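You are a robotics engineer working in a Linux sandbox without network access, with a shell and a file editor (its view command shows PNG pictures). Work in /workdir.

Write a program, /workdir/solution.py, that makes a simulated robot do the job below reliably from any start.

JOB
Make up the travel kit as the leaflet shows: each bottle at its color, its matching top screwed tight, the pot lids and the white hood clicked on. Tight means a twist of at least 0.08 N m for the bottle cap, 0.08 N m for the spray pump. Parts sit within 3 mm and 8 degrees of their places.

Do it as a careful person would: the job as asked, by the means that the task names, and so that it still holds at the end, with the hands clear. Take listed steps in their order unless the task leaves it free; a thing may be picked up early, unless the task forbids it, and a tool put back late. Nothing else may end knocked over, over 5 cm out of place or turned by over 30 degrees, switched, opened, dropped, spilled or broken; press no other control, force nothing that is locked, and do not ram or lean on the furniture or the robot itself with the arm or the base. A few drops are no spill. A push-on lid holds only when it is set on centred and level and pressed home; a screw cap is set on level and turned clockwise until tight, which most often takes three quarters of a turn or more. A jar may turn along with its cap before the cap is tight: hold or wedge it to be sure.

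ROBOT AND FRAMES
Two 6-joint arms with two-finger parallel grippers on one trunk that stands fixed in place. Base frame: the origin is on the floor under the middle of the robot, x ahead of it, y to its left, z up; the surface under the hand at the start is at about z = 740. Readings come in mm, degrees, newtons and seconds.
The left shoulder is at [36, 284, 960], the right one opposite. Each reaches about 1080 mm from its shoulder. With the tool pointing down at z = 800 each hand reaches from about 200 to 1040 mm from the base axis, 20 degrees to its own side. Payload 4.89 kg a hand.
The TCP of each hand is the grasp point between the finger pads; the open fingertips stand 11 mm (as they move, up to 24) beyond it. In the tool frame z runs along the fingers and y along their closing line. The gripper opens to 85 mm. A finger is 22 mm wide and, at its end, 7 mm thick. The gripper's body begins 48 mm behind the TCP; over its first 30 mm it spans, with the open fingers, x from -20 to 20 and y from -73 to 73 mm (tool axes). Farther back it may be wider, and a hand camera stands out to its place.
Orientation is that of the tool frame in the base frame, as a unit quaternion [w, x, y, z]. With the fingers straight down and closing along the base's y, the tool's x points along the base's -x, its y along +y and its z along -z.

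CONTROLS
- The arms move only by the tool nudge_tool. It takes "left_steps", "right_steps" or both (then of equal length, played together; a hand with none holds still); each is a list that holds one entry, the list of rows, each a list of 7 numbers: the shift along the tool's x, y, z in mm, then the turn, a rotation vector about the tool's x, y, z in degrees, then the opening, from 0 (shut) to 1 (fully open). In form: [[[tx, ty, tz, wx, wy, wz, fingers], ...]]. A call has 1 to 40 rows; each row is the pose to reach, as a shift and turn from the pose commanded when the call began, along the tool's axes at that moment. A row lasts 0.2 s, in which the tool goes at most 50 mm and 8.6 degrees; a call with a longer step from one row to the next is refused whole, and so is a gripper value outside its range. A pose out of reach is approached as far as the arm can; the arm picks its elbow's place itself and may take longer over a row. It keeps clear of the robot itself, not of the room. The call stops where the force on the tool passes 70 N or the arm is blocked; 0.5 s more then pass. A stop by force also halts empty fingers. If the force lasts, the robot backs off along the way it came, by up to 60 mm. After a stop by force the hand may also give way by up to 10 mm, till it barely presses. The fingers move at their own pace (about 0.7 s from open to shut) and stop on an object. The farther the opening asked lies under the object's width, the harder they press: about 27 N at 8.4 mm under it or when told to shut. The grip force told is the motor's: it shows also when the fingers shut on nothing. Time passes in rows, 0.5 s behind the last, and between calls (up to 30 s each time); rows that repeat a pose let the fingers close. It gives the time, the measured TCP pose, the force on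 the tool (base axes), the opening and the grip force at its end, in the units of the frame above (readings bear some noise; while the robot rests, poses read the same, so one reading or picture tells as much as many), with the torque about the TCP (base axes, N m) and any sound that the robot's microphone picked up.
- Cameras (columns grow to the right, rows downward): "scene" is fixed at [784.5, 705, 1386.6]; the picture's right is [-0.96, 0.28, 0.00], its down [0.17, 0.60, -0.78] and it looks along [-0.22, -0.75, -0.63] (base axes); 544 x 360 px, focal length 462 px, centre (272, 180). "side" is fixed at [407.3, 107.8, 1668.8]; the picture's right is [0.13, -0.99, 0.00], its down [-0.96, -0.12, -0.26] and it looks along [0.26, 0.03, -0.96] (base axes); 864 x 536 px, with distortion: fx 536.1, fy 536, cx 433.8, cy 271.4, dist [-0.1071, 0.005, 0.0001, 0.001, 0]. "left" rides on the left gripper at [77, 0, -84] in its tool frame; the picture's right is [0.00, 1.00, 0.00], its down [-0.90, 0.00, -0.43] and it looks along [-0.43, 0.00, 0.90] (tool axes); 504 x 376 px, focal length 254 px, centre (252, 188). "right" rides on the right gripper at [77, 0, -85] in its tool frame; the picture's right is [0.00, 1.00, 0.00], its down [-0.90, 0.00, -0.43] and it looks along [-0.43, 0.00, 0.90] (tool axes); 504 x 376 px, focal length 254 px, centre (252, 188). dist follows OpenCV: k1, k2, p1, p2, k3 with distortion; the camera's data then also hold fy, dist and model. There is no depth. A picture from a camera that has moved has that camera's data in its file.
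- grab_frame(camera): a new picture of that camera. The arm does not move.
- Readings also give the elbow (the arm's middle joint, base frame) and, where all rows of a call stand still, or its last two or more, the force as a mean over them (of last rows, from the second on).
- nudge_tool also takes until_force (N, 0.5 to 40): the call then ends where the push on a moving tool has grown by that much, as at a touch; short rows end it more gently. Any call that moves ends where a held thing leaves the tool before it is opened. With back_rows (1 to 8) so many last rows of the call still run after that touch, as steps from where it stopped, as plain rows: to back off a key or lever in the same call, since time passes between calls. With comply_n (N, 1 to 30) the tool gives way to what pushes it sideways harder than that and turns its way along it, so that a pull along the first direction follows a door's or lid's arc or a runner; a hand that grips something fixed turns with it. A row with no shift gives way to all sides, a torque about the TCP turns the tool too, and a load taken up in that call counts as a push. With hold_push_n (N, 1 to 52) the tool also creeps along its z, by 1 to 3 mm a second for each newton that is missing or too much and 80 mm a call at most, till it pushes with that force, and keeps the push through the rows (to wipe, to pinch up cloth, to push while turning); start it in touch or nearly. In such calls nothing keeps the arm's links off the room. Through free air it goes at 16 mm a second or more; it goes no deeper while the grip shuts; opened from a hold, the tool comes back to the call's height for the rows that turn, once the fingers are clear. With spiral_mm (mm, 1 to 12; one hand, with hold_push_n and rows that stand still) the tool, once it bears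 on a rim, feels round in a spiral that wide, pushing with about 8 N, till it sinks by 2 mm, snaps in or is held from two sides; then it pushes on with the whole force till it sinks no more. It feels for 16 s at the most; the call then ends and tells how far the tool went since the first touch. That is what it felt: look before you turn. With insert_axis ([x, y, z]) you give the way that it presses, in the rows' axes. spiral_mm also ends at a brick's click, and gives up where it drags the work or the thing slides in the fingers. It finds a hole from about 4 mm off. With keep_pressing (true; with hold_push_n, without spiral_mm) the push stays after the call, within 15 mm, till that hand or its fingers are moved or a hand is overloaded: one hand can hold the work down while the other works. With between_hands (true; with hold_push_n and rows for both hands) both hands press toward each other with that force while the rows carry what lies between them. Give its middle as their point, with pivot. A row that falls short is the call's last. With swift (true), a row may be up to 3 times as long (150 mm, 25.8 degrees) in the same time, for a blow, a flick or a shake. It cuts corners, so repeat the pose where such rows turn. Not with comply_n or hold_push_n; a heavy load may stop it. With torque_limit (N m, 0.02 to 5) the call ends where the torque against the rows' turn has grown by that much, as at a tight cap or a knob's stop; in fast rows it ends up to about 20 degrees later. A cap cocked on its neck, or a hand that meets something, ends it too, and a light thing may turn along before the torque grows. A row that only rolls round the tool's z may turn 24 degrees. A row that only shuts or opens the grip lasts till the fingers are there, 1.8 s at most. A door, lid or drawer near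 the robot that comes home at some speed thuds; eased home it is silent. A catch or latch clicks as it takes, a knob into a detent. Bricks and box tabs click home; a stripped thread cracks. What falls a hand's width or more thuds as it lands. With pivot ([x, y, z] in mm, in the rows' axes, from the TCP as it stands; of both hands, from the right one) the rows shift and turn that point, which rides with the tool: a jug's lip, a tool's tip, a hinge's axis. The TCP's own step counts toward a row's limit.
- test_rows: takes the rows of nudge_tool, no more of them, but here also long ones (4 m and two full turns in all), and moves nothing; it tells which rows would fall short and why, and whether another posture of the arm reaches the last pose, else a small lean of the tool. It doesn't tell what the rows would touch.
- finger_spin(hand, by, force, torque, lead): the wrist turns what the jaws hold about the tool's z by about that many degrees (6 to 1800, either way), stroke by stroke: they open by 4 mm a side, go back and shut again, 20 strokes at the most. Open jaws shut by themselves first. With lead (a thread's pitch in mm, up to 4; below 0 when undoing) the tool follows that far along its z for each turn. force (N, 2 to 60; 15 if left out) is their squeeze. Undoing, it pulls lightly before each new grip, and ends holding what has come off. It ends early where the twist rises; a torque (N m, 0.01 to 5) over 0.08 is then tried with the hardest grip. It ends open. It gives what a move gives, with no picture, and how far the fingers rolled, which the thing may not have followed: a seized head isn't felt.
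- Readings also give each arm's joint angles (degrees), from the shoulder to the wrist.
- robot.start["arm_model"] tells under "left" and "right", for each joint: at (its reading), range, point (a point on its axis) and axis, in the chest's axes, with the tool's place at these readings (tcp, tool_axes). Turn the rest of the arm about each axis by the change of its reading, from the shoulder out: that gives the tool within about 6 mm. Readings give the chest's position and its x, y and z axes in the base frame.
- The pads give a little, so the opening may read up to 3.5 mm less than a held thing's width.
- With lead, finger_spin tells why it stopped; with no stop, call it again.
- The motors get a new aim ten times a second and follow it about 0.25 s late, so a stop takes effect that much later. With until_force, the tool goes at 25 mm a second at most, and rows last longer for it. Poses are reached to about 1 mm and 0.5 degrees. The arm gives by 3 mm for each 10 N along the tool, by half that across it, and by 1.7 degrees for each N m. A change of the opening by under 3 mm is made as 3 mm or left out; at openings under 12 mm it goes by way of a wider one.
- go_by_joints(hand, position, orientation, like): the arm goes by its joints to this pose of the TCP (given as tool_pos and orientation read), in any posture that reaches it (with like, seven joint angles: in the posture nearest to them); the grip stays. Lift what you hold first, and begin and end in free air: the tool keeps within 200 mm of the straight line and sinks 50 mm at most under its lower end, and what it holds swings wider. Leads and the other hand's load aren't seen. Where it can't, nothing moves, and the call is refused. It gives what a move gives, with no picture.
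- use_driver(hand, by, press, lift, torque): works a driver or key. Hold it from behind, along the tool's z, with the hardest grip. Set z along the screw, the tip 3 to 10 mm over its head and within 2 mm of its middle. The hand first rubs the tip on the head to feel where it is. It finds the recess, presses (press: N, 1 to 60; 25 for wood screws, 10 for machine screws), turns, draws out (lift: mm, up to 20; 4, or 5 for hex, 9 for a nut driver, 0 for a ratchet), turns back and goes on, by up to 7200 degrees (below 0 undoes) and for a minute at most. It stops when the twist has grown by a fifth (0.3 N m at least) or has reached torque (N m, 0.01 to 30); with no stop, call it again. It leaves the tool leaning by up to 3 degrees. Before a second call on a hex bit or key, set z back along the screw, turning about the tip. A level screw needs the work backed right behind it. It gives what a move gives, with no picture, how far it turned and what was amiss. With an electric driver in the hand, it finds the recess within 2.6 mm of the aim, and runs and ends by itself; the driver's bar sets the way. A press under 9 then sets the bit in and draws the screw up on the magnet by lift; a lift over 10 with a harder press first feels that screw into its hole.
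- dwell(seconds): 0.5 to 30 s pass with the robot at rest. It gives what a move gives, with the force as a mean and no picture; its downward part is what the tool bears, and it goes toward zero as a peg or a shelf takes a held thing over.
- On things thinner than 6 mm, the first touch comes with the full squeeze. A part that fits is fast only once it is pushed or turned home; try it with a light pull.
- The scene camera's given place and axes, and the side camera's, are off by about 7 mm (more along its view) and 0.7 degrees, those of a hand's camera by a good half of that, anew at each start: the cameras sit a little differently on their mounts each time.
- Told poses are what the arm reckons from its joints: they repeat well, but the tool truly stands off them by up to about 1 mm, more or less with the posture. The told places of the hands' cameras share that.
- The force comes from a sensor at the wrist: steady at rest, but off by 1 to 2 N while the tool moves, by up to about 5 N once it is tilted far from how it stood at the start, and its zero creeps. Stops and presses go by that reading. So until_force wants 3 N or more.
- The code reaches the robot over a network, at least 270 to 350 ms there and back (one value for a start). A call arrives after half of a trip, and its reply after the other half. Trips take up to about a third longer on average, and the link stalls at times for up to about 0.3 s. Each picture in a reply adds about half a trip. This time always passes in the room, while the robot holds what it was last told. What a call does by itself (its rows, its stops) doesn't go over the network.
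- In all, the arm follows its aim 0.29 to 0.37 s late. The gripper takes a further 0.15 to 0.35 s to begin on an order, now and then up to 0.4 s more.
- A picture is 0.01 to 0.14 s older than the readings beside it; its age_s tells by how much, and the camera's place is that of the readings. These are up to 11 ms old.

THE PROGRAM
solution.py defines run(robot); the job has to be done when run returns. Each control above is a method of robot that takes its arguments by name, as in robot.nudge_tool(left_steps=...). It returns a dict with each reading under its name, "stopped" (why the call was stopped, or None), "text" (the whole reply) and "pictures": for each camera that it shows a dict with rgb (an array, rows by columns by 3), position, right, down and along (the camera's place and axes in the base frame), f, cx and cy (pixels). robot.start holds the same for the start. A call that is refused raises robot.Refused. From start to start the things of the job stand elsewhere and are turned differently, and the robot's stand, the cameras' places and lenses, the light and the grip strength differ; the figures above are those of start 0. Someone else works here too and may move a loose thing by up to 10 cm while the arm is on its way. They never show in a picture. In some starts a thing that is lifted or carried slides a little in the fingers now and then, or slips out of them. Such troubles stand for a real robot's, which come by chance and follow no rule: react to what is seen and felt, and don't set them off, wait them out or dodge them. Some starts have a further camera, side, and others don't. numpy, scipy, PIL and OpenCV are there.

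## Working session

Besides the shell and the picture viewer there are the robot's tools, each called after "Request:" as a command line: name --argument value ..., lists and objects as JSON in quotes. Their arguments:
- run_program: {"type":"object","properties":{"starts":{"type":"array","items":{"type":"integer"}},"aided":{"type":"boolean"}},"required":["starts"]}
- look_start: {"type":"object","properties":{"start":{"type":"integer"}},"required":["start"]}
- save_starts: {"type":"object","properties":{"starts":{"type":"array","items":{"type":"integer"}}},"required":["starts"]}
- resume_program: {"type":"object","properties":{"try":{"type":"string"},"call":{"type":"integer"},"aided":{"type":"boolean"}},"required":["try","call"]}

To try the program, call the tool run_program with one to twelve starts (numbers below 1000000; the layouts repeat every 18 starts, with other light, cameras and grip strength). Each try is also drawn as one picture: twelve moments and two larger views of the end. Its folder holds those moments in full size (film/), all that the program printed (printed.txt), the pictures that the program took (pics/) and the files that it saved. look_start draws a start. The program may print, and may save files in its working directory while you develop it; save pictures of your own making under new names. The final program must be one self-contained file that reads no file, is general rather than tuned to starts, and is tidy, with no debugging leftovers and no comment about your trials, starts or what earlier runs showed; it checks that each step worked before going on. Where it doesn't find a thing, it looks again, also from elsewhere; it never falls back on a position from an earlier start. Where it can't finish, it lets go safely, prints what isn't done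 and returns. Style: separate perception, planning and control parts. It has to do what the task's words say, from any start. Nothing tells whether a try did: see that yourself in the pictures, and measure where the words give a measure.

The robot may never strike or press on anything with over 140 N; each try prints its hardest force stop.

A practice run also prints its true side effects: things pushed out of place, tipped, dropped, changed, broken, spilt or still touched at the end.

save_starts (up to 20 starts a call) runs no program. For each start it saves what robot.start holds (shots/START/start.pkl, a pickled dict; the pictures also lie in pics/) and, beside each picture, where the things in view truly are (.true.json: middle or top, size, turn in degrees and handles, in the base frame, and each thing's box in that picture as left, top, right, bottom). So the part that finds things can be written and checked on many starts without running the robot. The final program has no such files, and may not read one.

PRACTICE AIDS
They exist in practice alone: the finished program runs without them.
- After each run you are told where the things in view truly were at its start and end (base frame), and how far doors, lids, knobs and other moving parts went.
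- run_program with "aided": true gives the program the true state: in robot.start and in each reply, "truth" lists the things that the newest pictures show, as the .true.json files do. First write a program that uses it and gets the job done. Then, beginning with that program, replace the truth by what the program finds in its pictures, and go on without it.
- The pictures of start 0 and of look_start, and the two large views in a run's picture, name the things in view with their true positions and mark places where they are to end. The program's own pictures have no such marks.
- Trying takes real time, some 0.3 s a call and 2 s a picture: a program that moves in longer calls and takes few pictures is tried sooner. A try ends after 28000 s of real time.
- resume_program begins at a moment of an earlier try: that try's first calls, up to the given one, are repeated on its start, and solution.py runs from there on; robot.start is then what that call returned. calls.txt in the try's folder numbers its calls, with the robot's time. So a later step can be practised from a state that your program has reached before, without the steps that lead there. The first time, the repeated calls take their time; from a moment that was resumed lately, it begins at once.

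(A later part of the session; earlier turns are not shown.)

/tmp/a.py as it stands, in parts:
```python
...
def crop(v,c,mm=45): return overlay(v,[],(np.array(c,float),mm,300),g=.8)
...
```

Request:
run_program --starts '[204,205,206,207,208,209,210,211,212,213,214,215]'

```text
start 204: the program ran to its end; ended at 808 s after 303 calls; force stops 0; side effects: none; picture: runs/042_start204/film.png
truly, at the start (base frame, mm): square shampoo bottle middle [892.0, 65.0, 779.0], turned -135.0 degrees; square lotion bottle middle [779.0, 71.0, 779.0], turned -128.0 degrees; square spray bottle middle [830.0, 34.0, 779.0], turned 119.0 degrees; little pot middle [732.0, 185.0, 753.0], turned -27.0 degrees; little pot middle [671.0, 110.0, 753.0], turned 72.0 degrees; little funnel middle [804.0, 210.0, 762.0], turned -108.0 degrees; bottle cap middle [598.0, 89.0, 748.0], turned -159.0 degrees; bottle cap middle [624.0, 25.0, 748.0], turned -4.0 degrees; spray pump middle [614.0, -217.0, 788.0], turned -135.0 degrees; pump hood middle [587.0, -45.0, 752.0], turned 104.0 degrees; pot lid middle [519.0, -11.0, 746.0], turned 75.0 degrees; pot lid middle [539.0, -116.0, 746.0], turned -169.0 degrees; kit caddy middle [719.0, -42.0, 754.0], turned -135.0 degrees; travel kit leaflet middle [858.0, -181.0, 873.0], turned -135.0 degrees
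truly, at the end (base frame, mm): square shampoo bottle middle [775.0, -21.0, 785.0], turned -135.0 degrees; square lotion bottle middle [737.0, -59.0, 785.0], turned -46.0 degrees; square spray bottle middle [699.0, -98.0, 785.0], turned -46.0 degrees; little pot middle [660.0, -59.0, 771.0], turned -81.0 degrees; little pot middle [735.0, 17.0, 771.0], turned -66.0 degrees; little funnel middle [697.0, -20.0, 775.0], turned -164.0 degrees; bottle cap middle [775.0, -21.0, 821.0], turned 99.0 degrees; bottle cap middle [737.0, -59.0, 821.0], turned -144.0 degrees; spray pump middle [699.0, -98.0, 804.0], turned 174.0 degrees; pump hood middle [699.0, -98.0, 842.0], turned 84.0 degrees; pot lid middle [735.0, 17.0, 784.0], turned -4.0 degrees; pot lid middle [660.0, -59.0, 784.0], turned 108.0 degrees
The travel kit is made up.

start 205: the program ran to its end; ended at 884 s after 345 calls; force stops 0; side effects: none; picture: runs/042_start205/film.png
truly, at the start (base frame, mm): square shampoo bottle middle [839.0, 30.0, 779.0], turned -119.0 degrees; square lotion bottle middle [759.0, 20.0, 779.0], turned -126.0 degrees; square spray bottle middle [805.0, -35.0, 779.0], turned -131.0 degrees; little pot middle [661.0, 86.0, 753.0], turned 180.0 degrees; little pot middle [614.0, 14.0, 753.0], turned -71.0 degrees; little funnel middle [779.0, 214.0, 762.0], turned 12.0 degrees; bottle cap middle [563.0, -158.0, 748.0], turned -132.0 degrees; bottle cap middle [541.0, 43.0, 748.0], turned 92.0 degrees; spray pump middle [579.0, -252.0, 788.0], turned -135.0 degrees; pump hood middle [538.0, -200.0, 752.0], turned -139.0 degrees; pot lid middle [516.0, -107.0, 746.0], turned 66.0 degrees; pot lid middle [446.0, -41.0, 746.0], turned -13.0 degrees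; travel kit leaflet middle [823.0, -216.0, 873.0], turned -135.0 degrees; kit caddy middle [684.0, -77.0, 754.0], turned -135.0 degrees; scrap tray middle [912.0, 123.0, 753.0], turned -135.0 degrees; filter cap middle [983.0, 236.0, 884.0], turned -70.0 degrees
truly, at the end (base frame, mm): square shampoo bottle middle [740.0, -57.0, 785.0], turned 45.0 degrees; square lotion bottle middle [701.0, -95.0, 785.0], turned 133.0 degrees; square spray bottle middle [664.0, -133.0, 785.0], turned 44.0 degrees; little pot middle [624.0, -93.0, 771.0], turned 58.0 degrees; little pot middle [701.0, -18.0, 771.0], turned -24.0 degrees; little funnel middle [663.0, -55.0, 775.0], turned 164.0 degrees; bottle cap middle [740.0, -57.0, 821.0], turned -81.0 degrees; bottle cap middle [701.0, -95.0, 821.0], turned -143.0 degrees; spray pump middle [664.0, -133.0, 804.0], turned 140.0 degrees; pump hood middle [664.0, -133.0, 842.0], turned -116.0 degrees; pot lid middle [701.0, -18.0, 784.0], turned -50.0 degrees; pot lid middle [624.0, -93.0, 784.0], turned 165.0 degrees
yellow cap: the yellow cap is not where it was
pot lid: stopped in row 9 (left hand): the held thing left the tool
The travel kit is made up.

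start 206: the program ran to its end; ended at 840 s after 303 calls; force stops 0; side effects: none; picture: runs/042_start206/film.png
truly, at the start (base frame, mm): square shampoo bottle middle [840.0, 112.0, 779.0], turned -151.0 degrees; square lotion bottle middle [776.0, 42.0, 779.0], turned -171.0 degrees; square spray bottle middle [858.0, -53.0, 779.0], turned -134.0 degrees; little pot middle [764.0, 124.0, 753.0], turned -146.0 degrees; little pot middle [660.0, 31.0, 753.0], turned 64.0 degrees; little funnel middle [693.0, 96.0, 762.0], turned 154.0 degrees; bottle cap middle [454.0, -112.0, 748.0], turned -50.0 degrees; bottle cap middle [870.0, 14.0, 748.0], turned 99.0 degrees; spray pump middle [597.0, -27.0, 753.0], turned 141.0 degrees; pump hood middle [631.0, -199.0, 752.0], turned 15.0 degrees; pot lid middle [527.0, -64.0, 746.0], turned 65.0 degrees; pot lid middle [506.0, -140.0, 746.0], turned 71.0 degrees; travel kit leaflet middle [858.0, -252.0, 873.0], turned -135.0 degrees; kit caddy middle [719.0, -112.0, 754.0], turned -135.0 degrees; filter cap middle [1018.0, 201.0, 884.0], turned -70.0 degrees; blow-dryer body middle [1066.0, 218.0, 813.0], turned -70.0 degrees
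truly, at the end (base frame, mm): square shampoo bottle middle [776.0, -92.0, 785.0], turned -45.0 degrees; square lotion bottle middle [737.0, -130.0, 785.0], turned 133.0 degrees; square spray bottle middle [699.0, -168.0, 785.0], turned -47.0 degrees; little pot middle [659.0, -128.0, 771.0], turned -35.0 degrees; little pot middle [736.0, -52.0, 771.0], turned -175.0 degrees; little funnel middle [697.0, -90.0, 775.0], turned -129.0 degrees; bottle cap middle [776.0, -92.0, 821.0], turned 146.0 degrees; bottle cap middle [737.0, -130.0, 821.0], turned 124.0 degrees; spray pump middle [699.0, -168.0, 804.0], turned 150.0 degrees; pump hood middle [699.0, -168.0, 842.0], turned -75.0 degrees; pot lid middle [736.0, -52.0, 785.0], turned -14.0 degrees; pot lid middle [659.0, -128.0, 784.0], turned -17.0 degrees
The travel kit is made up.

start 207: the program ran to its end; ended at 805 s after 305 calls; force stops 0; side effects: none; picture: runs/042_start207/film.png
truly, at the start (base frame, mm): square shampoo bottle middle [838.0, 136.0, 779.0], turned -131.0 degrees; square lotion bottle middle [787.0, 103.0, 779.0], turned -140.0 degrees; square spray bottle middle [817.0, 56.0, 779.0], turned -127.0 degrees; little pot middle [677.0, 130.0, 753.0], turned -179.0 degrees; little pot middle [592.0, 161.0, 753.0], turned -69.0 degrees; little funnel middle [741.0, 200.0, 762.0], turned 155.0 degrees; bottle cap middle [540.0, 14.0, 748.0], turned -73.0 degrees; bottle cap middle [504.0, 52.0, 748.0], turned 17.0 degrees; spray pump middle [566.0, -62.0, 753.0], turned 179.0 degrees; pump hood middle [617.0, -121.0, 752.0], turned -148.0 degrees; pot lid middle [582.0, 70.0, 746.0], turned -170.0 degrees; pot lid middle [450.0, -16.0, 746.0], turned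 23.0 degrees; travel kit leaflet middle [813.0, -140.0, 873.0], turned -136.0 degrees; kit caddy middle [684.0, -6.0, 754.0], turned -135.0 degrees
truly, at the end (base frame, mm): square shampoo bottle middle [741.0, 15.0, 785.0], turned -45.0 degrees; square lotion bottle middle [703.0, -24.0, 785.0], turned 135.0 degrees; square spray bottle middle [665.0, -62.0, 785.0], turned 45.0 degrees; little pot middle [702.0, 55.0, 771.0], turned 31.0 degrees; little pot middle [625.0, -22.0, 771.0], turned 176.0 degrees; little funnel middle [663.0, 16.0, 775.0], turned 176.0 degrees; bottle cap middle [741.0, 15.0, 821.0], turned -50.0 degrees; bottle cap middle [703.0, -24.0, 821.0], turned 7.0 degrees; spray pump middle [665.0, -62.0, 804.0], turned -150.0 degrees; pump hood middle [665.0, -62.0, 842.0], turned 122.0 degrees; pot lid middle [702.0, 55.0, 784.0], turned -53.0 degrees; pot lid middle [625.0, -22.0, 784.0], turned -75.0 degrees
The travel kit is made up.

start 208: the program ran to its end; ended at 842 s after 322 calls; force stops 0; side effects: none; picture: runs/042_start208/film.png
truly, at the start (base frame, mm): square shampoo bottle middle [764.0, 51.0, 779.0], turned 66.0 degrees; square lotion bottle middle [556.0, 40.0, 779.0], turned -52.0 degrees; square spray bottle middle [691.0, 35.0, 779.0], turned 47.0 degrees; little pot middle [639.0, 100.0, 753.0], turned -158.0 degrees; little pot middle [588.0, 144.0, 753.0], turned -33.0 degrees; little funnel middle [758.0, 180.0, 762.0], turned 162.0 degrees; bottle cap middle [489.0, -123.0, 748.0], turned -86.0 degrees; bottle cap middle [507.0, -42.0, 748.0], turned 178.0 degrees; spray pump middle [502.0, -188.0, 753.0], turned -134.0 degrees; pump hood middle [545.0, -187.0, 752.0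], turned -126.0 degrees; pot lid middle [461.0, 22.0, 746.0], turned 84.0 degrees; pot lid middle [406.0, -107.0, 746.0], turned 88.0 degrees; filter cap middle [912.0, 236.0, 884.0], turned -70.0 degrees; lint basket middle [912.0, 236.0, 883.0], turned -135.0 degrees; travel kit leaflet middle [748.0, -225.0, 873.0], turned -135.0 degrees; kit caddy middle [613.0, -77.0, 754.0], turned -135.0 degrees
truly, at the end (base frame, mm): square shampoo bottle middle [669.0, -57.0, 785.0], turned 135.0 degrees; square lotion bottle middle [631.0, -95.0, 785.0], turned 133.0 degrees; square spray bottle middle [593.0, -133.0, 785.0], turned -135.0 degrees; little pot middle [630.0, -18.0, 771.0], turned -152.0 degrees; little pot middle [553.0, -94.0, 771.0], turned -72.0 degrees; little funnel middle [592.0, -55.0, 775.0], turned -12.0 degrees; bottle cap middle [669.0, -57.0, 821.0], turned 174.0 degrees; bottle cap middle [631.0, -95.0, 821.0], turned -177.0 degrees; spray pump middle [593.0, -133.0, 804.0], turned 174.0 degrees; pump hood middle [593.0, -133.0, 842.0], turned 154.0 degrees; pot lid middle [630.0, -18.0, 784.0], turned -21.0 degrees; pot lid middle [553.0, -94.0, 784.0], turned -33.0 degrees
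The travel kit is made up.

start 209: the program ran to its end; ended at 861 s after 306 calls; force stops 0; side effects: none; picture: runs/042_start209/film.png
truly, at the start (base frame, mm): square shampoo bottle middle [864.0, -21.0, 779.0], turned -120.0 degrees; square lotion bottle middle [732.0, 47.0, 779.0], turned -72.0 degrees; square spray bottle middle [768.0, -16.0, 779.0], turned -104.0 degrees; little pot middle [681.0, 83.0, 753.0], turned 35.0 degrees; little pot middle [653.0, -6.0, 753.0], turned 154.0 degrees; little funnel middle [792.0, 123.0, 762.0], turned -167.0 degrees; bottle cap middle [481.0, -110.0, 748.0], turned 151.0 degrees; bottle cap middle [531.0, -220.0, 748.0], turned 78.0 degrees; spray pump middle [579.0, -323.0, 788.0], turned -135.0 degrees; pump hood middle [645.0, -286.0, 752.0], turned -136.0 degrees; pot lid middle [527.0, -70.0, 746.0], turned -94.0 degrees; pot lid middle [463.0, -184.0, 746.0], turned -148.0 degrees; travel kit leaflet middle [823.0, -287.0, 873.0], turned -135.0 degrees; kit caddy middle [684.0, -148.0, 754.0], turned -135.0 degrees; filter cap middle [983.0, 165.0, 884.0], turned -70.0 degrees; blow-dryer body middle [1031.0, 183.0, 813.0], turned -70.0 degrees
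truly, at the end (base frame, mm): square shampoo bottle middle [739.0, -127.0, 785.0], turned -45.0 degrees; square lotion bottle middle [701.0, -166.0, 785.0], turned 44.0 degrees; square spray bottle middle [663.0, -203.0, 785.0], turned 44.0 degrees; little pot middle [624.0, -164.0, 771.0], turned -90.0 degrees; little pot middle [701.0, -88.0, 771.0], turned 37.0 degrees; little funnel middle [662.0, -126.0, 775.0], turned 56.0 degrees; bottle cap middle [739.0, -127.0, 821.0], turned 90.0 degrees; bottle cap middle [701.0, -166.0, 821.0], turned -68.0 degrees; spray pump middle [663.0, -203.0, 804.0], turned -90.0 degrees; pump hood middle [663.0, -203.0, 842.0], turned -167.0 degrees; pot lid middle [701.0, -88.0, 785.0], turned 175.0 degrees; pot lid middle [624.0, -164.0, 784.0], turned 85.0 degrees
The travel kit is made up.

start 210: the program ran to its end; ended at 819 s after 308 calls; force stops 0; side effects: none; picture: runs/042_start210/film.png
truly, at the start (base frame, mm): square shampoo bottle middle [829.0, -19.0, 779.0], turned -35.0 degrees; square lotion bottle middle [723.0, -8.0, 779.0], turned 123.0 degrees; square spray bottle middle [784.0, -63.0, 779.0], turned -38.0 degrees; little pot middle [736.0, 95.0, 753.0], turned -156.0 degrees; little pot middle [632.0, -55.0, 753.0], turned -38.0 degrees; little funnel middle [799.0, 45.0, 762.0], turned 47.0 degrees; bottle cap middle [546.0, -230.0, 748.0], turned -61.0 degrees; bottle cap middle [666.0, 37.0, 748.0], turned -153.0 degrees; spray pump middle [618.0, -242.0, 753.0], turned -119.0 degrees; pump hood middle [648.0, -275.0, 752.0], turned -147.0 degrees; pot lid middle [495.0, -107.0, 746.0], turned -153.0 degrees; pot lid middle [447.0, -174.0, 746.0], turned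 -159.0 degrees; travel kit leaflet middle [821.0, -296.0, 873.0], turned -136.0 degrees; kit caddy middle [684.0, -148.0, 754.0], turned -135.0 degrees; filter cap middle [983.0, 165.0, 884.0], turned -70.0 degrees
truly, at the end (base frame, mm): square shampoo bottle middle [740.0, -127.0, 785.0], turned -135.0 degrees; square lotion bottle middle [701.0, -165.0, 785.0], turned 43.0 degrees; square spray bottle middle [664.0, -203.0, 785.0], turned -45.0 degrees; little pot middle [624.0, -163.0, 771.0], turned 41.0 degrees; little pot middle [701.0, -87.0, 771.0], turned 141.0 degrees; little funnel middle [663.0, -125.0, 775.0], turned 2.0 degrees; bottle cap middle [740.0, -127.0, 821.0], turned 85.0 degrees; bottle cap middle [701.0, -165.0, 821.0], turned 52.0 degrees; spray pump middle [664.0, -203.0, 804.0], turned 87.0 degrees; pump hood middle [664.0, -203.0, 842.0], turned -98.0 degrees; pot lid middle [701.0, -87.0, 784.0], turned 63.0 degrees; pot lid middle [624.0, -163.0, 784.0], turned 88.0 degrees
The travel kit is made up.

start 211: the program ran to its end; ended at 840 s after 327 calls; force stops 0; side effects: none; picture: runs/042_start211/film.png
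truly, at the start (base frame, mm): square shampoo bottle middle [721.0, 108.0, 779.0], turned -133.0 degrees; square lotion bottle middle [616.0, 96.0, 779.0], turned -149.0 degrees; square spray bottle middle [667.0, 48.0, 779.0], turned -127.0 degrees; little pot middle [546.0, 151.0, 753.0], turned -127.0 degrees; little pot middle [465.0, 109.0, 753.0], turned -124.0 degrees; little funnel middle [605.0, 270.0, 762.0], turned -172.0 degrees; bottle cap middle [454.0, -93.0, 748.0], turned 0.0 degrees; bottle cap middle [394.0, -32.0, 748.0], turned 27.0 degrees; spray pump middle [346.0, -110.0, 753.0], turned 169.0 degrees; pump hood middle [482.0, -144.0, 752.0], turned -134.0 degrees; pot lid middle [418.0, 40.0, 746.0], turned 163.0 degrees; pot lid middle [343.0, 15.0, 746.0], turned 68.0 degrees; travel kit leaflet middle [681.0, -145.0, 873.0], turned -135.0 degrees; kit caddy middle [542.0, -6.0, 754.0], turned -135.0 degrees; filter cap middle [842.0, 307.0, 884.0], turned -70.0 degrees; scrap tray middle [771.0, 194.0, 753.0], turned -135.0 degrees
truly, at the end (base frame, mm): square shampoo bottle middle [598.0, 14.0, 785.0], turned -45.0 degrees; square lotion bottle middle [559.0, -24.0, 785.0], turned 134.0 degrees; square spray bottle middle [521.0, -63.0, 785.0], turned -136.0 degrees; little pot middle [558.0, 53.0, 771.0], turned 106.0 degrees; little pot middle [481.0, -23.0, 771.0], turned -1.0 degrees; little funnel middle [520.0, 15.0, 775.0], turned 71.0 degrees; bottle cap middle [598.0, 14.0, 821.0], turned 131.0 degrees; bottle cap middle [559.0, -24.0, 821.0], turned 160.0 degrees; spray pump middle [521.0, -63.0, 804.0], turned 165.0 degrees; pump hood middle [521.0, -63.0, 842.0], turned 157.0 degrees; pot lid middle [558.0, 53.0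, 784.0], turned 165.0 degrees; pot lid middle [481.0, -23.0, 784.0], turned -40.0 degrees
pot lid: stopped in row 7 (left hand): the held thing left the tool
The travel kit is made up.

start 212: the program ran to its end; ended at 798 s after 306 calls; force stops 0; side effects: none; picture: runs/042_start212/film.png
truly, at the start (base frame, mm): square shampoo bottle middle [745.0, 96.0, 779.0], turned -133.0 degrees; square lotion bottle middle [647.0, 78.0, 779.0], turned -147.0 degrees; square spray bottle middle [718.0, 21.0, 779.0], turned -151.0 degrees; little pot middle [622.0, 169.0, 753.0], turned -96.0 degrees; little pot middle [583.0, 105.0, 753.0], turned -98.0 degrees; little funnel middle [698.0, 128.0, 762.0], turned -135.0 degrees; bottle cap middle [386.0, -25.0, 748.0], turned -32.0 degrees; bottle cap middle [372.0, -76.0, 748.0], turned -138.0 degrees; spray pump middle [510.0, 145.0, 753.0], turned 146.0 degrees; pump hood middle [464.0, -152.0, 752.0], turned -111.0 degrees; pot lid middle [456.0, 37.0, 746.0], turned 56.0 degrees; pot lid middle [405.0, -129.0, 746.0], turned -19.0 degrees; travel kit leaflet middle [717.0, -181.0, 873.0], turned -135.0 degrees; filter cap middle [877.0, 272.0, 884.0], turned -70.0 degrees; kit caddy middle [578.0, -42.0, 754.0], turned -135.0 degrees; scrap tray middle [806.0, 158.0, 753.0], turned -135.0 degrees
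truly, at the end (base frame, mm): square shampoo bottle middle [634.0, -21.0, 785.0], turned -136.0 degrees; square lotion bottle middle [595.0, -60.0, 785.0], turned -135.0 degrees; square spray bottle middle [557.0, -98.0, 785.0], turned 43.0 degrees; little pot middle [518.0, -58.0, 771.0], turned 130.0 degrees; little pot middle [595.0, 18.0, 771.0], turned 107.0 degrees; little funnel middle [556.0, -19.0, 775.0], turned 32.0 degrees; bottle cap middle [634.0, -21.0, 821.0], turned -117.0 degrees; bottle cap middle [595.0, -60.0, 821.0], turned 92.0 degrees; spray pump middle [557.0, -98.0, 804.0], turned -162.0 degrees; pump hood middle [557.0, -98.0, 842.0], turned -91.0 degrees; pot lid middle [595.0, 18.0, 784.0], turned -11.0 degrees; pot lid middle [518.0, -58.0, 785.0], turned -111.0 degrees
The travel kit is made up.

start 213: the program ran to its end; ended at 818 s after 305 calls; force stops 0; side effects: none; picture: runs/042_start213/film.png
truly, at the start (base frame, mm): square shampoo bottle middle [811.0, 12.0, 779.0], turned -117.0 degrees; square lotion bottle middle [722.0, 61.0, 779.0], turned -39.0 degrees; square spray bottle middle [746.0, -19.0, 779.0], turned 168.0 degrees; little pot middle [643.0, 40.0, 753.0], turned -55.0 degrees; little pot middle [545.0, 31.0, 753.0], turned -159.0 degrees; little funnel middle [743.0, 138.0, 762.0], turned -160.0 degrees; bottle cap middle [422.0, -176.0, 748.0], turned 5.0 degrees; bottle cap middle [530.0, -203.0, 748.0], turned -161.0 degrees; spray pump middle [604.0, -31.0, 753.0], turned -70.0 degrees; pump hood middle [491.0, -159.0, 752.0], turned 116.0 degrees; pot lid middle [511.0, -99.0, 746.0], turned -123.0 degrees; pot lid middle [435.0, -84.0, 746.0], turned -44.0 degrees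; travel kit leaflet middle [788.0, -252.0, 873.0], turned -135.0 degrees; kit caddy middle [648.0, -112.0, 754.0], turned -135.0 degrees; scrap tray middle [877.0, 88.0, 753.0], turned -135.0 degrees; filter cap middle [948.0, 201.0, 884.0], turned -70.0 degrees
truly, at the end (base frame, mm): square shampoo bottle middle [705.0, -92.0, 785.0], turned -45.0 degrees; square lotion bottle middle [667.0, -130.0, 785.0], turned 134.0 degrees; square spray bottle middle [628.0, -169.0, 785.0], turned -47.0 degrees; little pot middle [665.0, -53.0, 771.0], turned -175.0 degrees; little pot middle [589.0, -130.0, 771.0], turned -35.0 degrees; little funnel middle [627.0, -91.0, 775.0], turned 49.0 degrees; bottle cap middle [705.0, -92.0, 821.0], turned -119.0 degrees; bottle cap middle [667.0, -130.0, 821.0], turned 69.0 degrees; spray pump middle [628.0, -169.0, 804.0], turned 119.0 degrees; pump hood middle [628.0, -169.0, 842.0], turned -148.0 degrees; pot lid middle [665.0, -53.0, 784.0], turned -132.0 degrees; pot lid middle [589.0, -130.0, 784.0], turned -165.0 degrees
The travel kit is made up.

start 214: the program ran to its end; ended at 830 s after 323 calls; force stops 0; side effects: none; picture: runs/042_start214/film.png
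truly, at the start (base frame, mm): square shampoo bottle middle [775.0, 66.0, 779.0], turned -137.0 degrees; square lotion bottle middle [622.0, 96.0, 779.0], turned 26.0 degrees; square spray bottle middle [694.0, 14.0, 779.0], turned -127.0 degrees; little pot middle [686.0, 217.0, 753.0], turned 77.0 degrees; little pot middle [580.0, 144.0, 753.0], turned 12.0 degrees; little funnel middle [534.0, 47.0, 762.0], turned 165.0 degrees; bottle cap middle [394.0, -117.0, 748.0], turned -39.0 degrees; bottle cap middle [496.0, 107.0, 748.0], turned 74.0 degrees; spray pump middle [460.0, -159.0, 753.0], turned -68.0 degrees; pump hood middle [525.0, -183.0, 752.0], turned 106.0 degrees; pot lid middle [370.0, 15.0, 746.0], turned 52.0 degrees; pot lid middle [409.0, -39.0, 746.0], turned 93.0 degrees; filter cap middle [877.0, 272.0, 884.0], turned -70.0 degrees; travel kit leaflet middle [717.0, -181.0, 873.0], turned -135.0 degrees; blow-dryer body middle [925.0, 289.0, 813.0], turned -70.0 degrees; scrap tray middle [806.0, 158.0, 753.0], turned -135.0 degrees
truly, at the end (base frame, mm): square shampoo bottle middle [635.0, -21.0, 785.0], turned 45.0 degrees; square lotion bottle middle [596.0, -60.0, 785.0], turned 43.0 degrees; square spray bottle middle [558.0, -97.0, 785.0], turned 44.0 degrees; little pot middle [519.0, -58.0, 771.0], turned -86.0 degrees; little pot middle [596.0, 18.0, 771.0], turned -113.0 degrees; little funnel middle [556.0, -20.0, 775.0], turned 166.0 degrees; bottle cap middle [635.0, -21.0, 821.0], turned 69.0 degrees; bottle cap middle [596.0, -60.0, 821.0], turned -71.0 degrees; spray pump middle [558.0, -97.0, 804.0], turned -11.0 degrees; pump hood middle [558.0, -97.0, 842.0], turned -129.0 degrees; pot lid middle [519.0, -58.0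, 784.0], turned 7.0 degrees; pot lid middle [596.0, 18.0, 784.0], turned -42.0 degrees
teal cap: the teal cap is not where it was
The travel kit is made up.

start 215: the program ran to its end; ended at 762 s after 303 calls; force stops 0; side effects: none; picture: runs/042_start215/film.png
truly, at the start (base frame, mm): square shampoo bottle middle [802.0, 38.0, 779.0], turned -119.0 degrees; square lotion bottle middle [680.0, 83.0, 779.0], turned 54.0 degrees; square spray bottle middle [737.0, 23.0, 779.0], turned -145.0 degrees; little pot middle [654.0, 150.0, 753.0], turned 144.0 degrees; little pot middle [544.0, 110.0, 753.0], turned -138.0 degrees; little funnel middle [568.0, 34.0, 762.0], turned 144.0 degrees; bottle cap middle [452.0, -220.0, 748.0], turned 50.0 degrees; bottle cap middle [520.0, -152.0, 748.0], turned 112.0 degrees; spray pump middle [411.0, -100.0, 753.0], turned -52.0 degrees; pump hood middle [546.0, -191.0, 752.0], turned -130.0 degrees; pot lid middle [463.0, -20.0, 746.0], turned 2.0 degrees; pot lid middle [364.0, -36.0, 746.0], turned -5.0 degrees; travel kit leaflet middle [752.0, -216.0, 873.0], turned -135.0 degrees; kit caddy middle [613.0, -77.0, 754.0], turned -135.0 degrees; filter cap middle [912.0, 236.0, 884.0], turned -70.0 degrees
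truly, at the end (base frame, mm): square shampoo bottle middle [669.0, -58.0, 785.0], turned -45.0 degrees; square lotion bottle middle [631.0, -95.0, 785.0], turned -47.0 degrees; square spray bottle middle [593.0, -133.0, 785.0], turned -135.0 degrees; little pot middle [554.0, -94.0, 771.0], turned -3.0 degrees; little pot middle [631.0, -18.0, 771.0], turned 116.0 degrees; little funnel middle [591.0, -55.0, 775.0], turned 135.0 degrees; bottle cap middle [669.0, -58.0, 821.0], turned -168.0 degrees; bottle cap middle [631.0, -95.0, 821.0], turned 85.0 degrees; spray pump middle [593.0, -133.0, 804.0], turned 170.0 degrees; pump hood middle [593.0, -133.0, 842.0], turned 160.0 degrees; pot lid middle [631.0, -18.0, 784.0], turned 102.0 degrees; pot lid middle [554.0, -94.0, 784.0], turned -35.0 degrees
The travel kit is made up.
```

```bash
cd /workdir; cmp solution.py runs/042_start215/solution.py && cmp solution.py /tmp/solution_v7.py && echo "solution.py is the file that was run"; cat runs/041_*/printed.txt runs/042_*/printed.txt | sed 's/row [0-9]*/row N/' | sort | uniq -c; grep -l 'left the tool' runs/04[12]_*/printed.txt | wc -l; grep -l 'not where' runs/04[12]_*/printed.txt | wc -l; python3 - <<'E'
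import numpy as np, glob
from PIL import Image, ImageDraw
D={204:((719,-42),[(775,-21),(737,-59),(699,-98),(735,17),(660,-59),(697,-20)]),
205:((684,-77),[(740,-57),(701,-95),(664,-133),(701,-18),(624,-93),(663,-55)]),
206:((719,-112),[(776,-92),(737,-130),(699,-168),(736,-52),(659,-128),(697,-90)]),
207:((684,-6),[(741,15),(703,-24),(665,-62),(702,55),(625,-22),(663,16)]),
208:((613,-77),[(669,-57),(631,-95),(593,-133),(630,-18),(553,-94),(592,-55)]),
209:((684,-148),[(739,-127),(701,-166),(663,-203),(701,-88),(624,-164),(662,-126)]),
210:((684,-148),[(740,-127),(701,-165),(664,-203),(701,-87),(624,-163),(663,-125)]),
211:((542,-6),[(598,14),(559,-24),(521,-63),(558,53),(481,-23),(520,15)]),
212:((578,-42),[(634,-21),(595,-60),(557,-98),(595,18),(518,-58),(556,-19)]),
213:((648,-112),[(705,-92),(667,-130),(628,-169),(665,-53),(589,-130),(627,-91)]),
214:((578,-42),[(635,-21),(596,-60),(558,-97),(596,18),(519,-58),(556,-20)]),
215:((613,-77),[(669,-58),(631,-95),(593,-133),(631,-18),(554,-94),(591,-55)])}
g={}; exec(open('solution.py').read(),g)
P=np.array([*[g['BOTTLE_POCKETS'][c] for c in('teal','yellow','pink')],*sorted(g['POT_POCKETS']),g['FUNNEL_HOLE']])[:,:2]
R=g['turn'](g['Z'],-135)[:2,:2]
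print({k:round(float(np.hypot(*(np.array(e)-c-P@R.T).T).max()),1) for k,(c,e) in D.items()})
M=Image.new('RGB',(4*380,3*290))
for i,s in enumerate(D):
    fs=sorted(glob.glob(f'runs/042_start{s}/pics/*.png'),key=lambda f:int(f.split('/')[-1].split('_')[0]))
    im=Image.open(fs[-2]).convert('RGB').crop((128,70,378,261)).resize((380,290),Image.LANCZOS)
    ImageDraw.Draw(im).text((4,4),str(s),fill=(255,255,0)); M.paste(im,(380*(i%4),290*(i//4)))
M.save('tmp/ends2.png')
for s in (205,214):
    L=[l.split() for l in open(f'runs/042_start{s}/calls.txt') if l[0].isdigit()]
    print(s,''.join({'grab_frame':'g','nudge_tool':'n','finger_spin':'S'}.get(l[-1],'?') for l in L))
E
```

```text
solution.py is the file that was run
     24 The travel kit is made up.
      3 pot lid: stopped in row N (left hand): the held thing left the tool
      2 pot: stopped in row N (left hand): the held thing left the tool
      3 pot: the pot is not where it was
      1 spray pump: the spray pump is not where it was
      3 teal cap: the teal cap is not where it was
      1 yellow bottle: stopped in row N (left hand): the held thing left the tool
      1 yellow cap: the yellow cap is not where it was
5
8
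{204: 1.4, 205: 1.4, 206: 0.7, 207: 1.9, 208: 0.8, 209: 2.0, 210: 2.0, 211: 1.4, 212: 1.5, 213: 1.6, 214: 1.6, 215: 1.6}
205 gggnngngngngngngnngnngnnnngngngngngngnngnngngngngngngngngnngngnngnnnnnngngnngngngnnnnnngngnngngnngnnnnnngnngnngngngnnnnnngnngnnSnngngnngnngngngngngngngnngngnngnnnnnngnngnnSnngngnngngngnnnnnngnngnnSnngngnngngngnnnnnngnnnnngngnngngngnnnnngngnngngngnnnnngngnngngngnnnnnngnnnnngngnngngnnnnngngngngngngngnngngnngnnnnnngnnnnngnngnngngnngnnnnngngngngnn
214 gggnngngngngngngnngnngnnnngngngngngngnngnngngngngngngngngnngngnngnnnnnngnngnngngngnnnnngngnngngnngnnnnnngngnngnngngngngngngngnngngngnnnnnngnngnnSnngnngnngngnngnnnnnngnngnnSnngngnngngngnnnnnngnngnnSnngngnngngngnnnnnngnnnnngngnngngngnnnnngnngnngngnngnnnnngnngnngngnngnnnnnngnnnnngngnngngngnnnnnngnnnnngngnngngngnnnnngngngngnn
```

View /workdir/tmp/ends2.png

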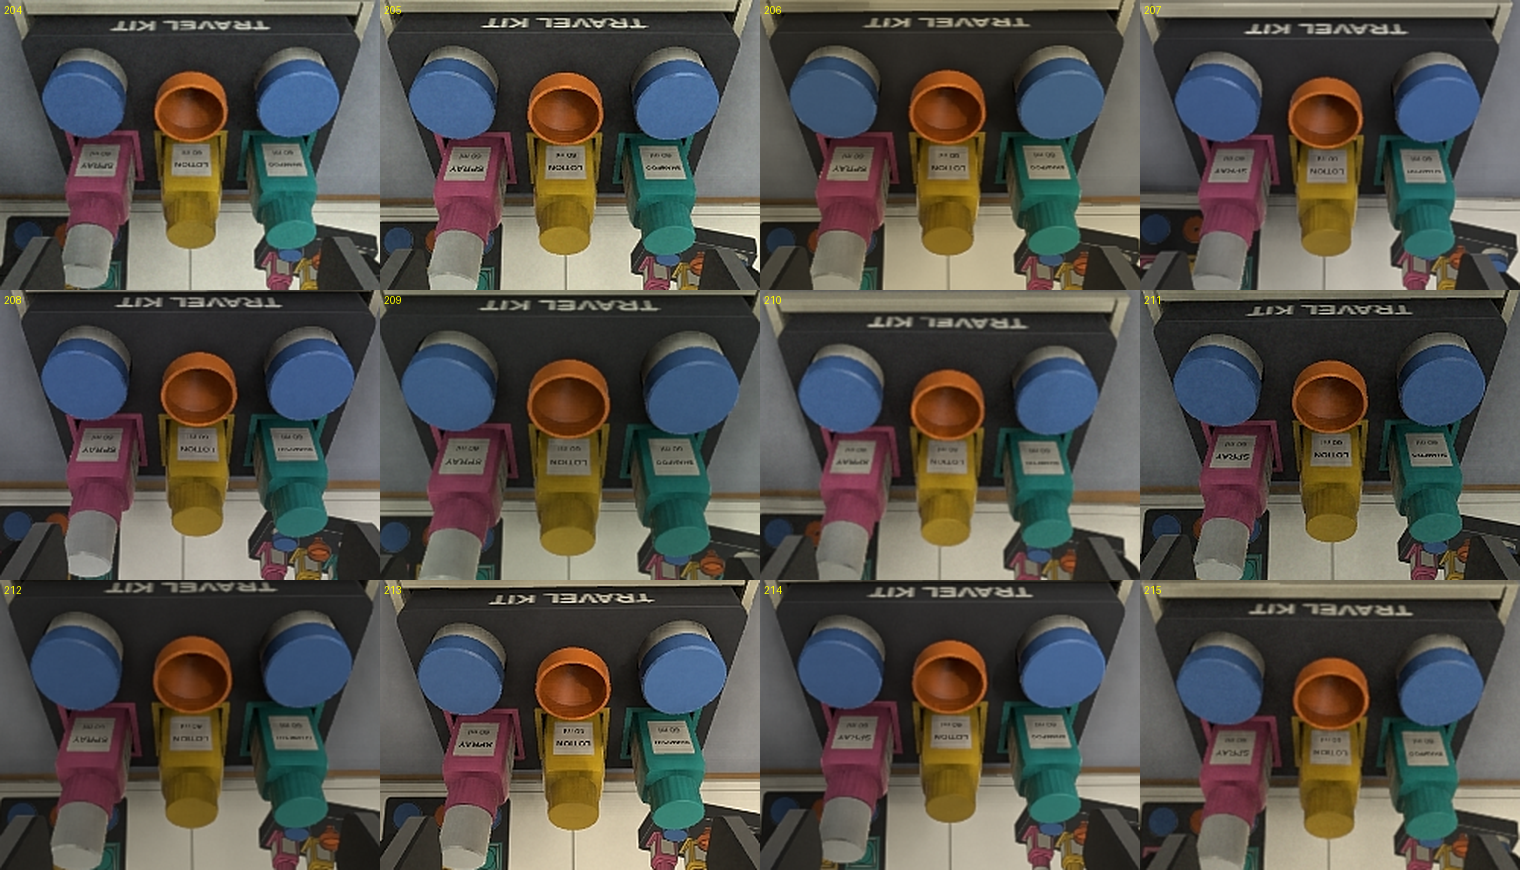

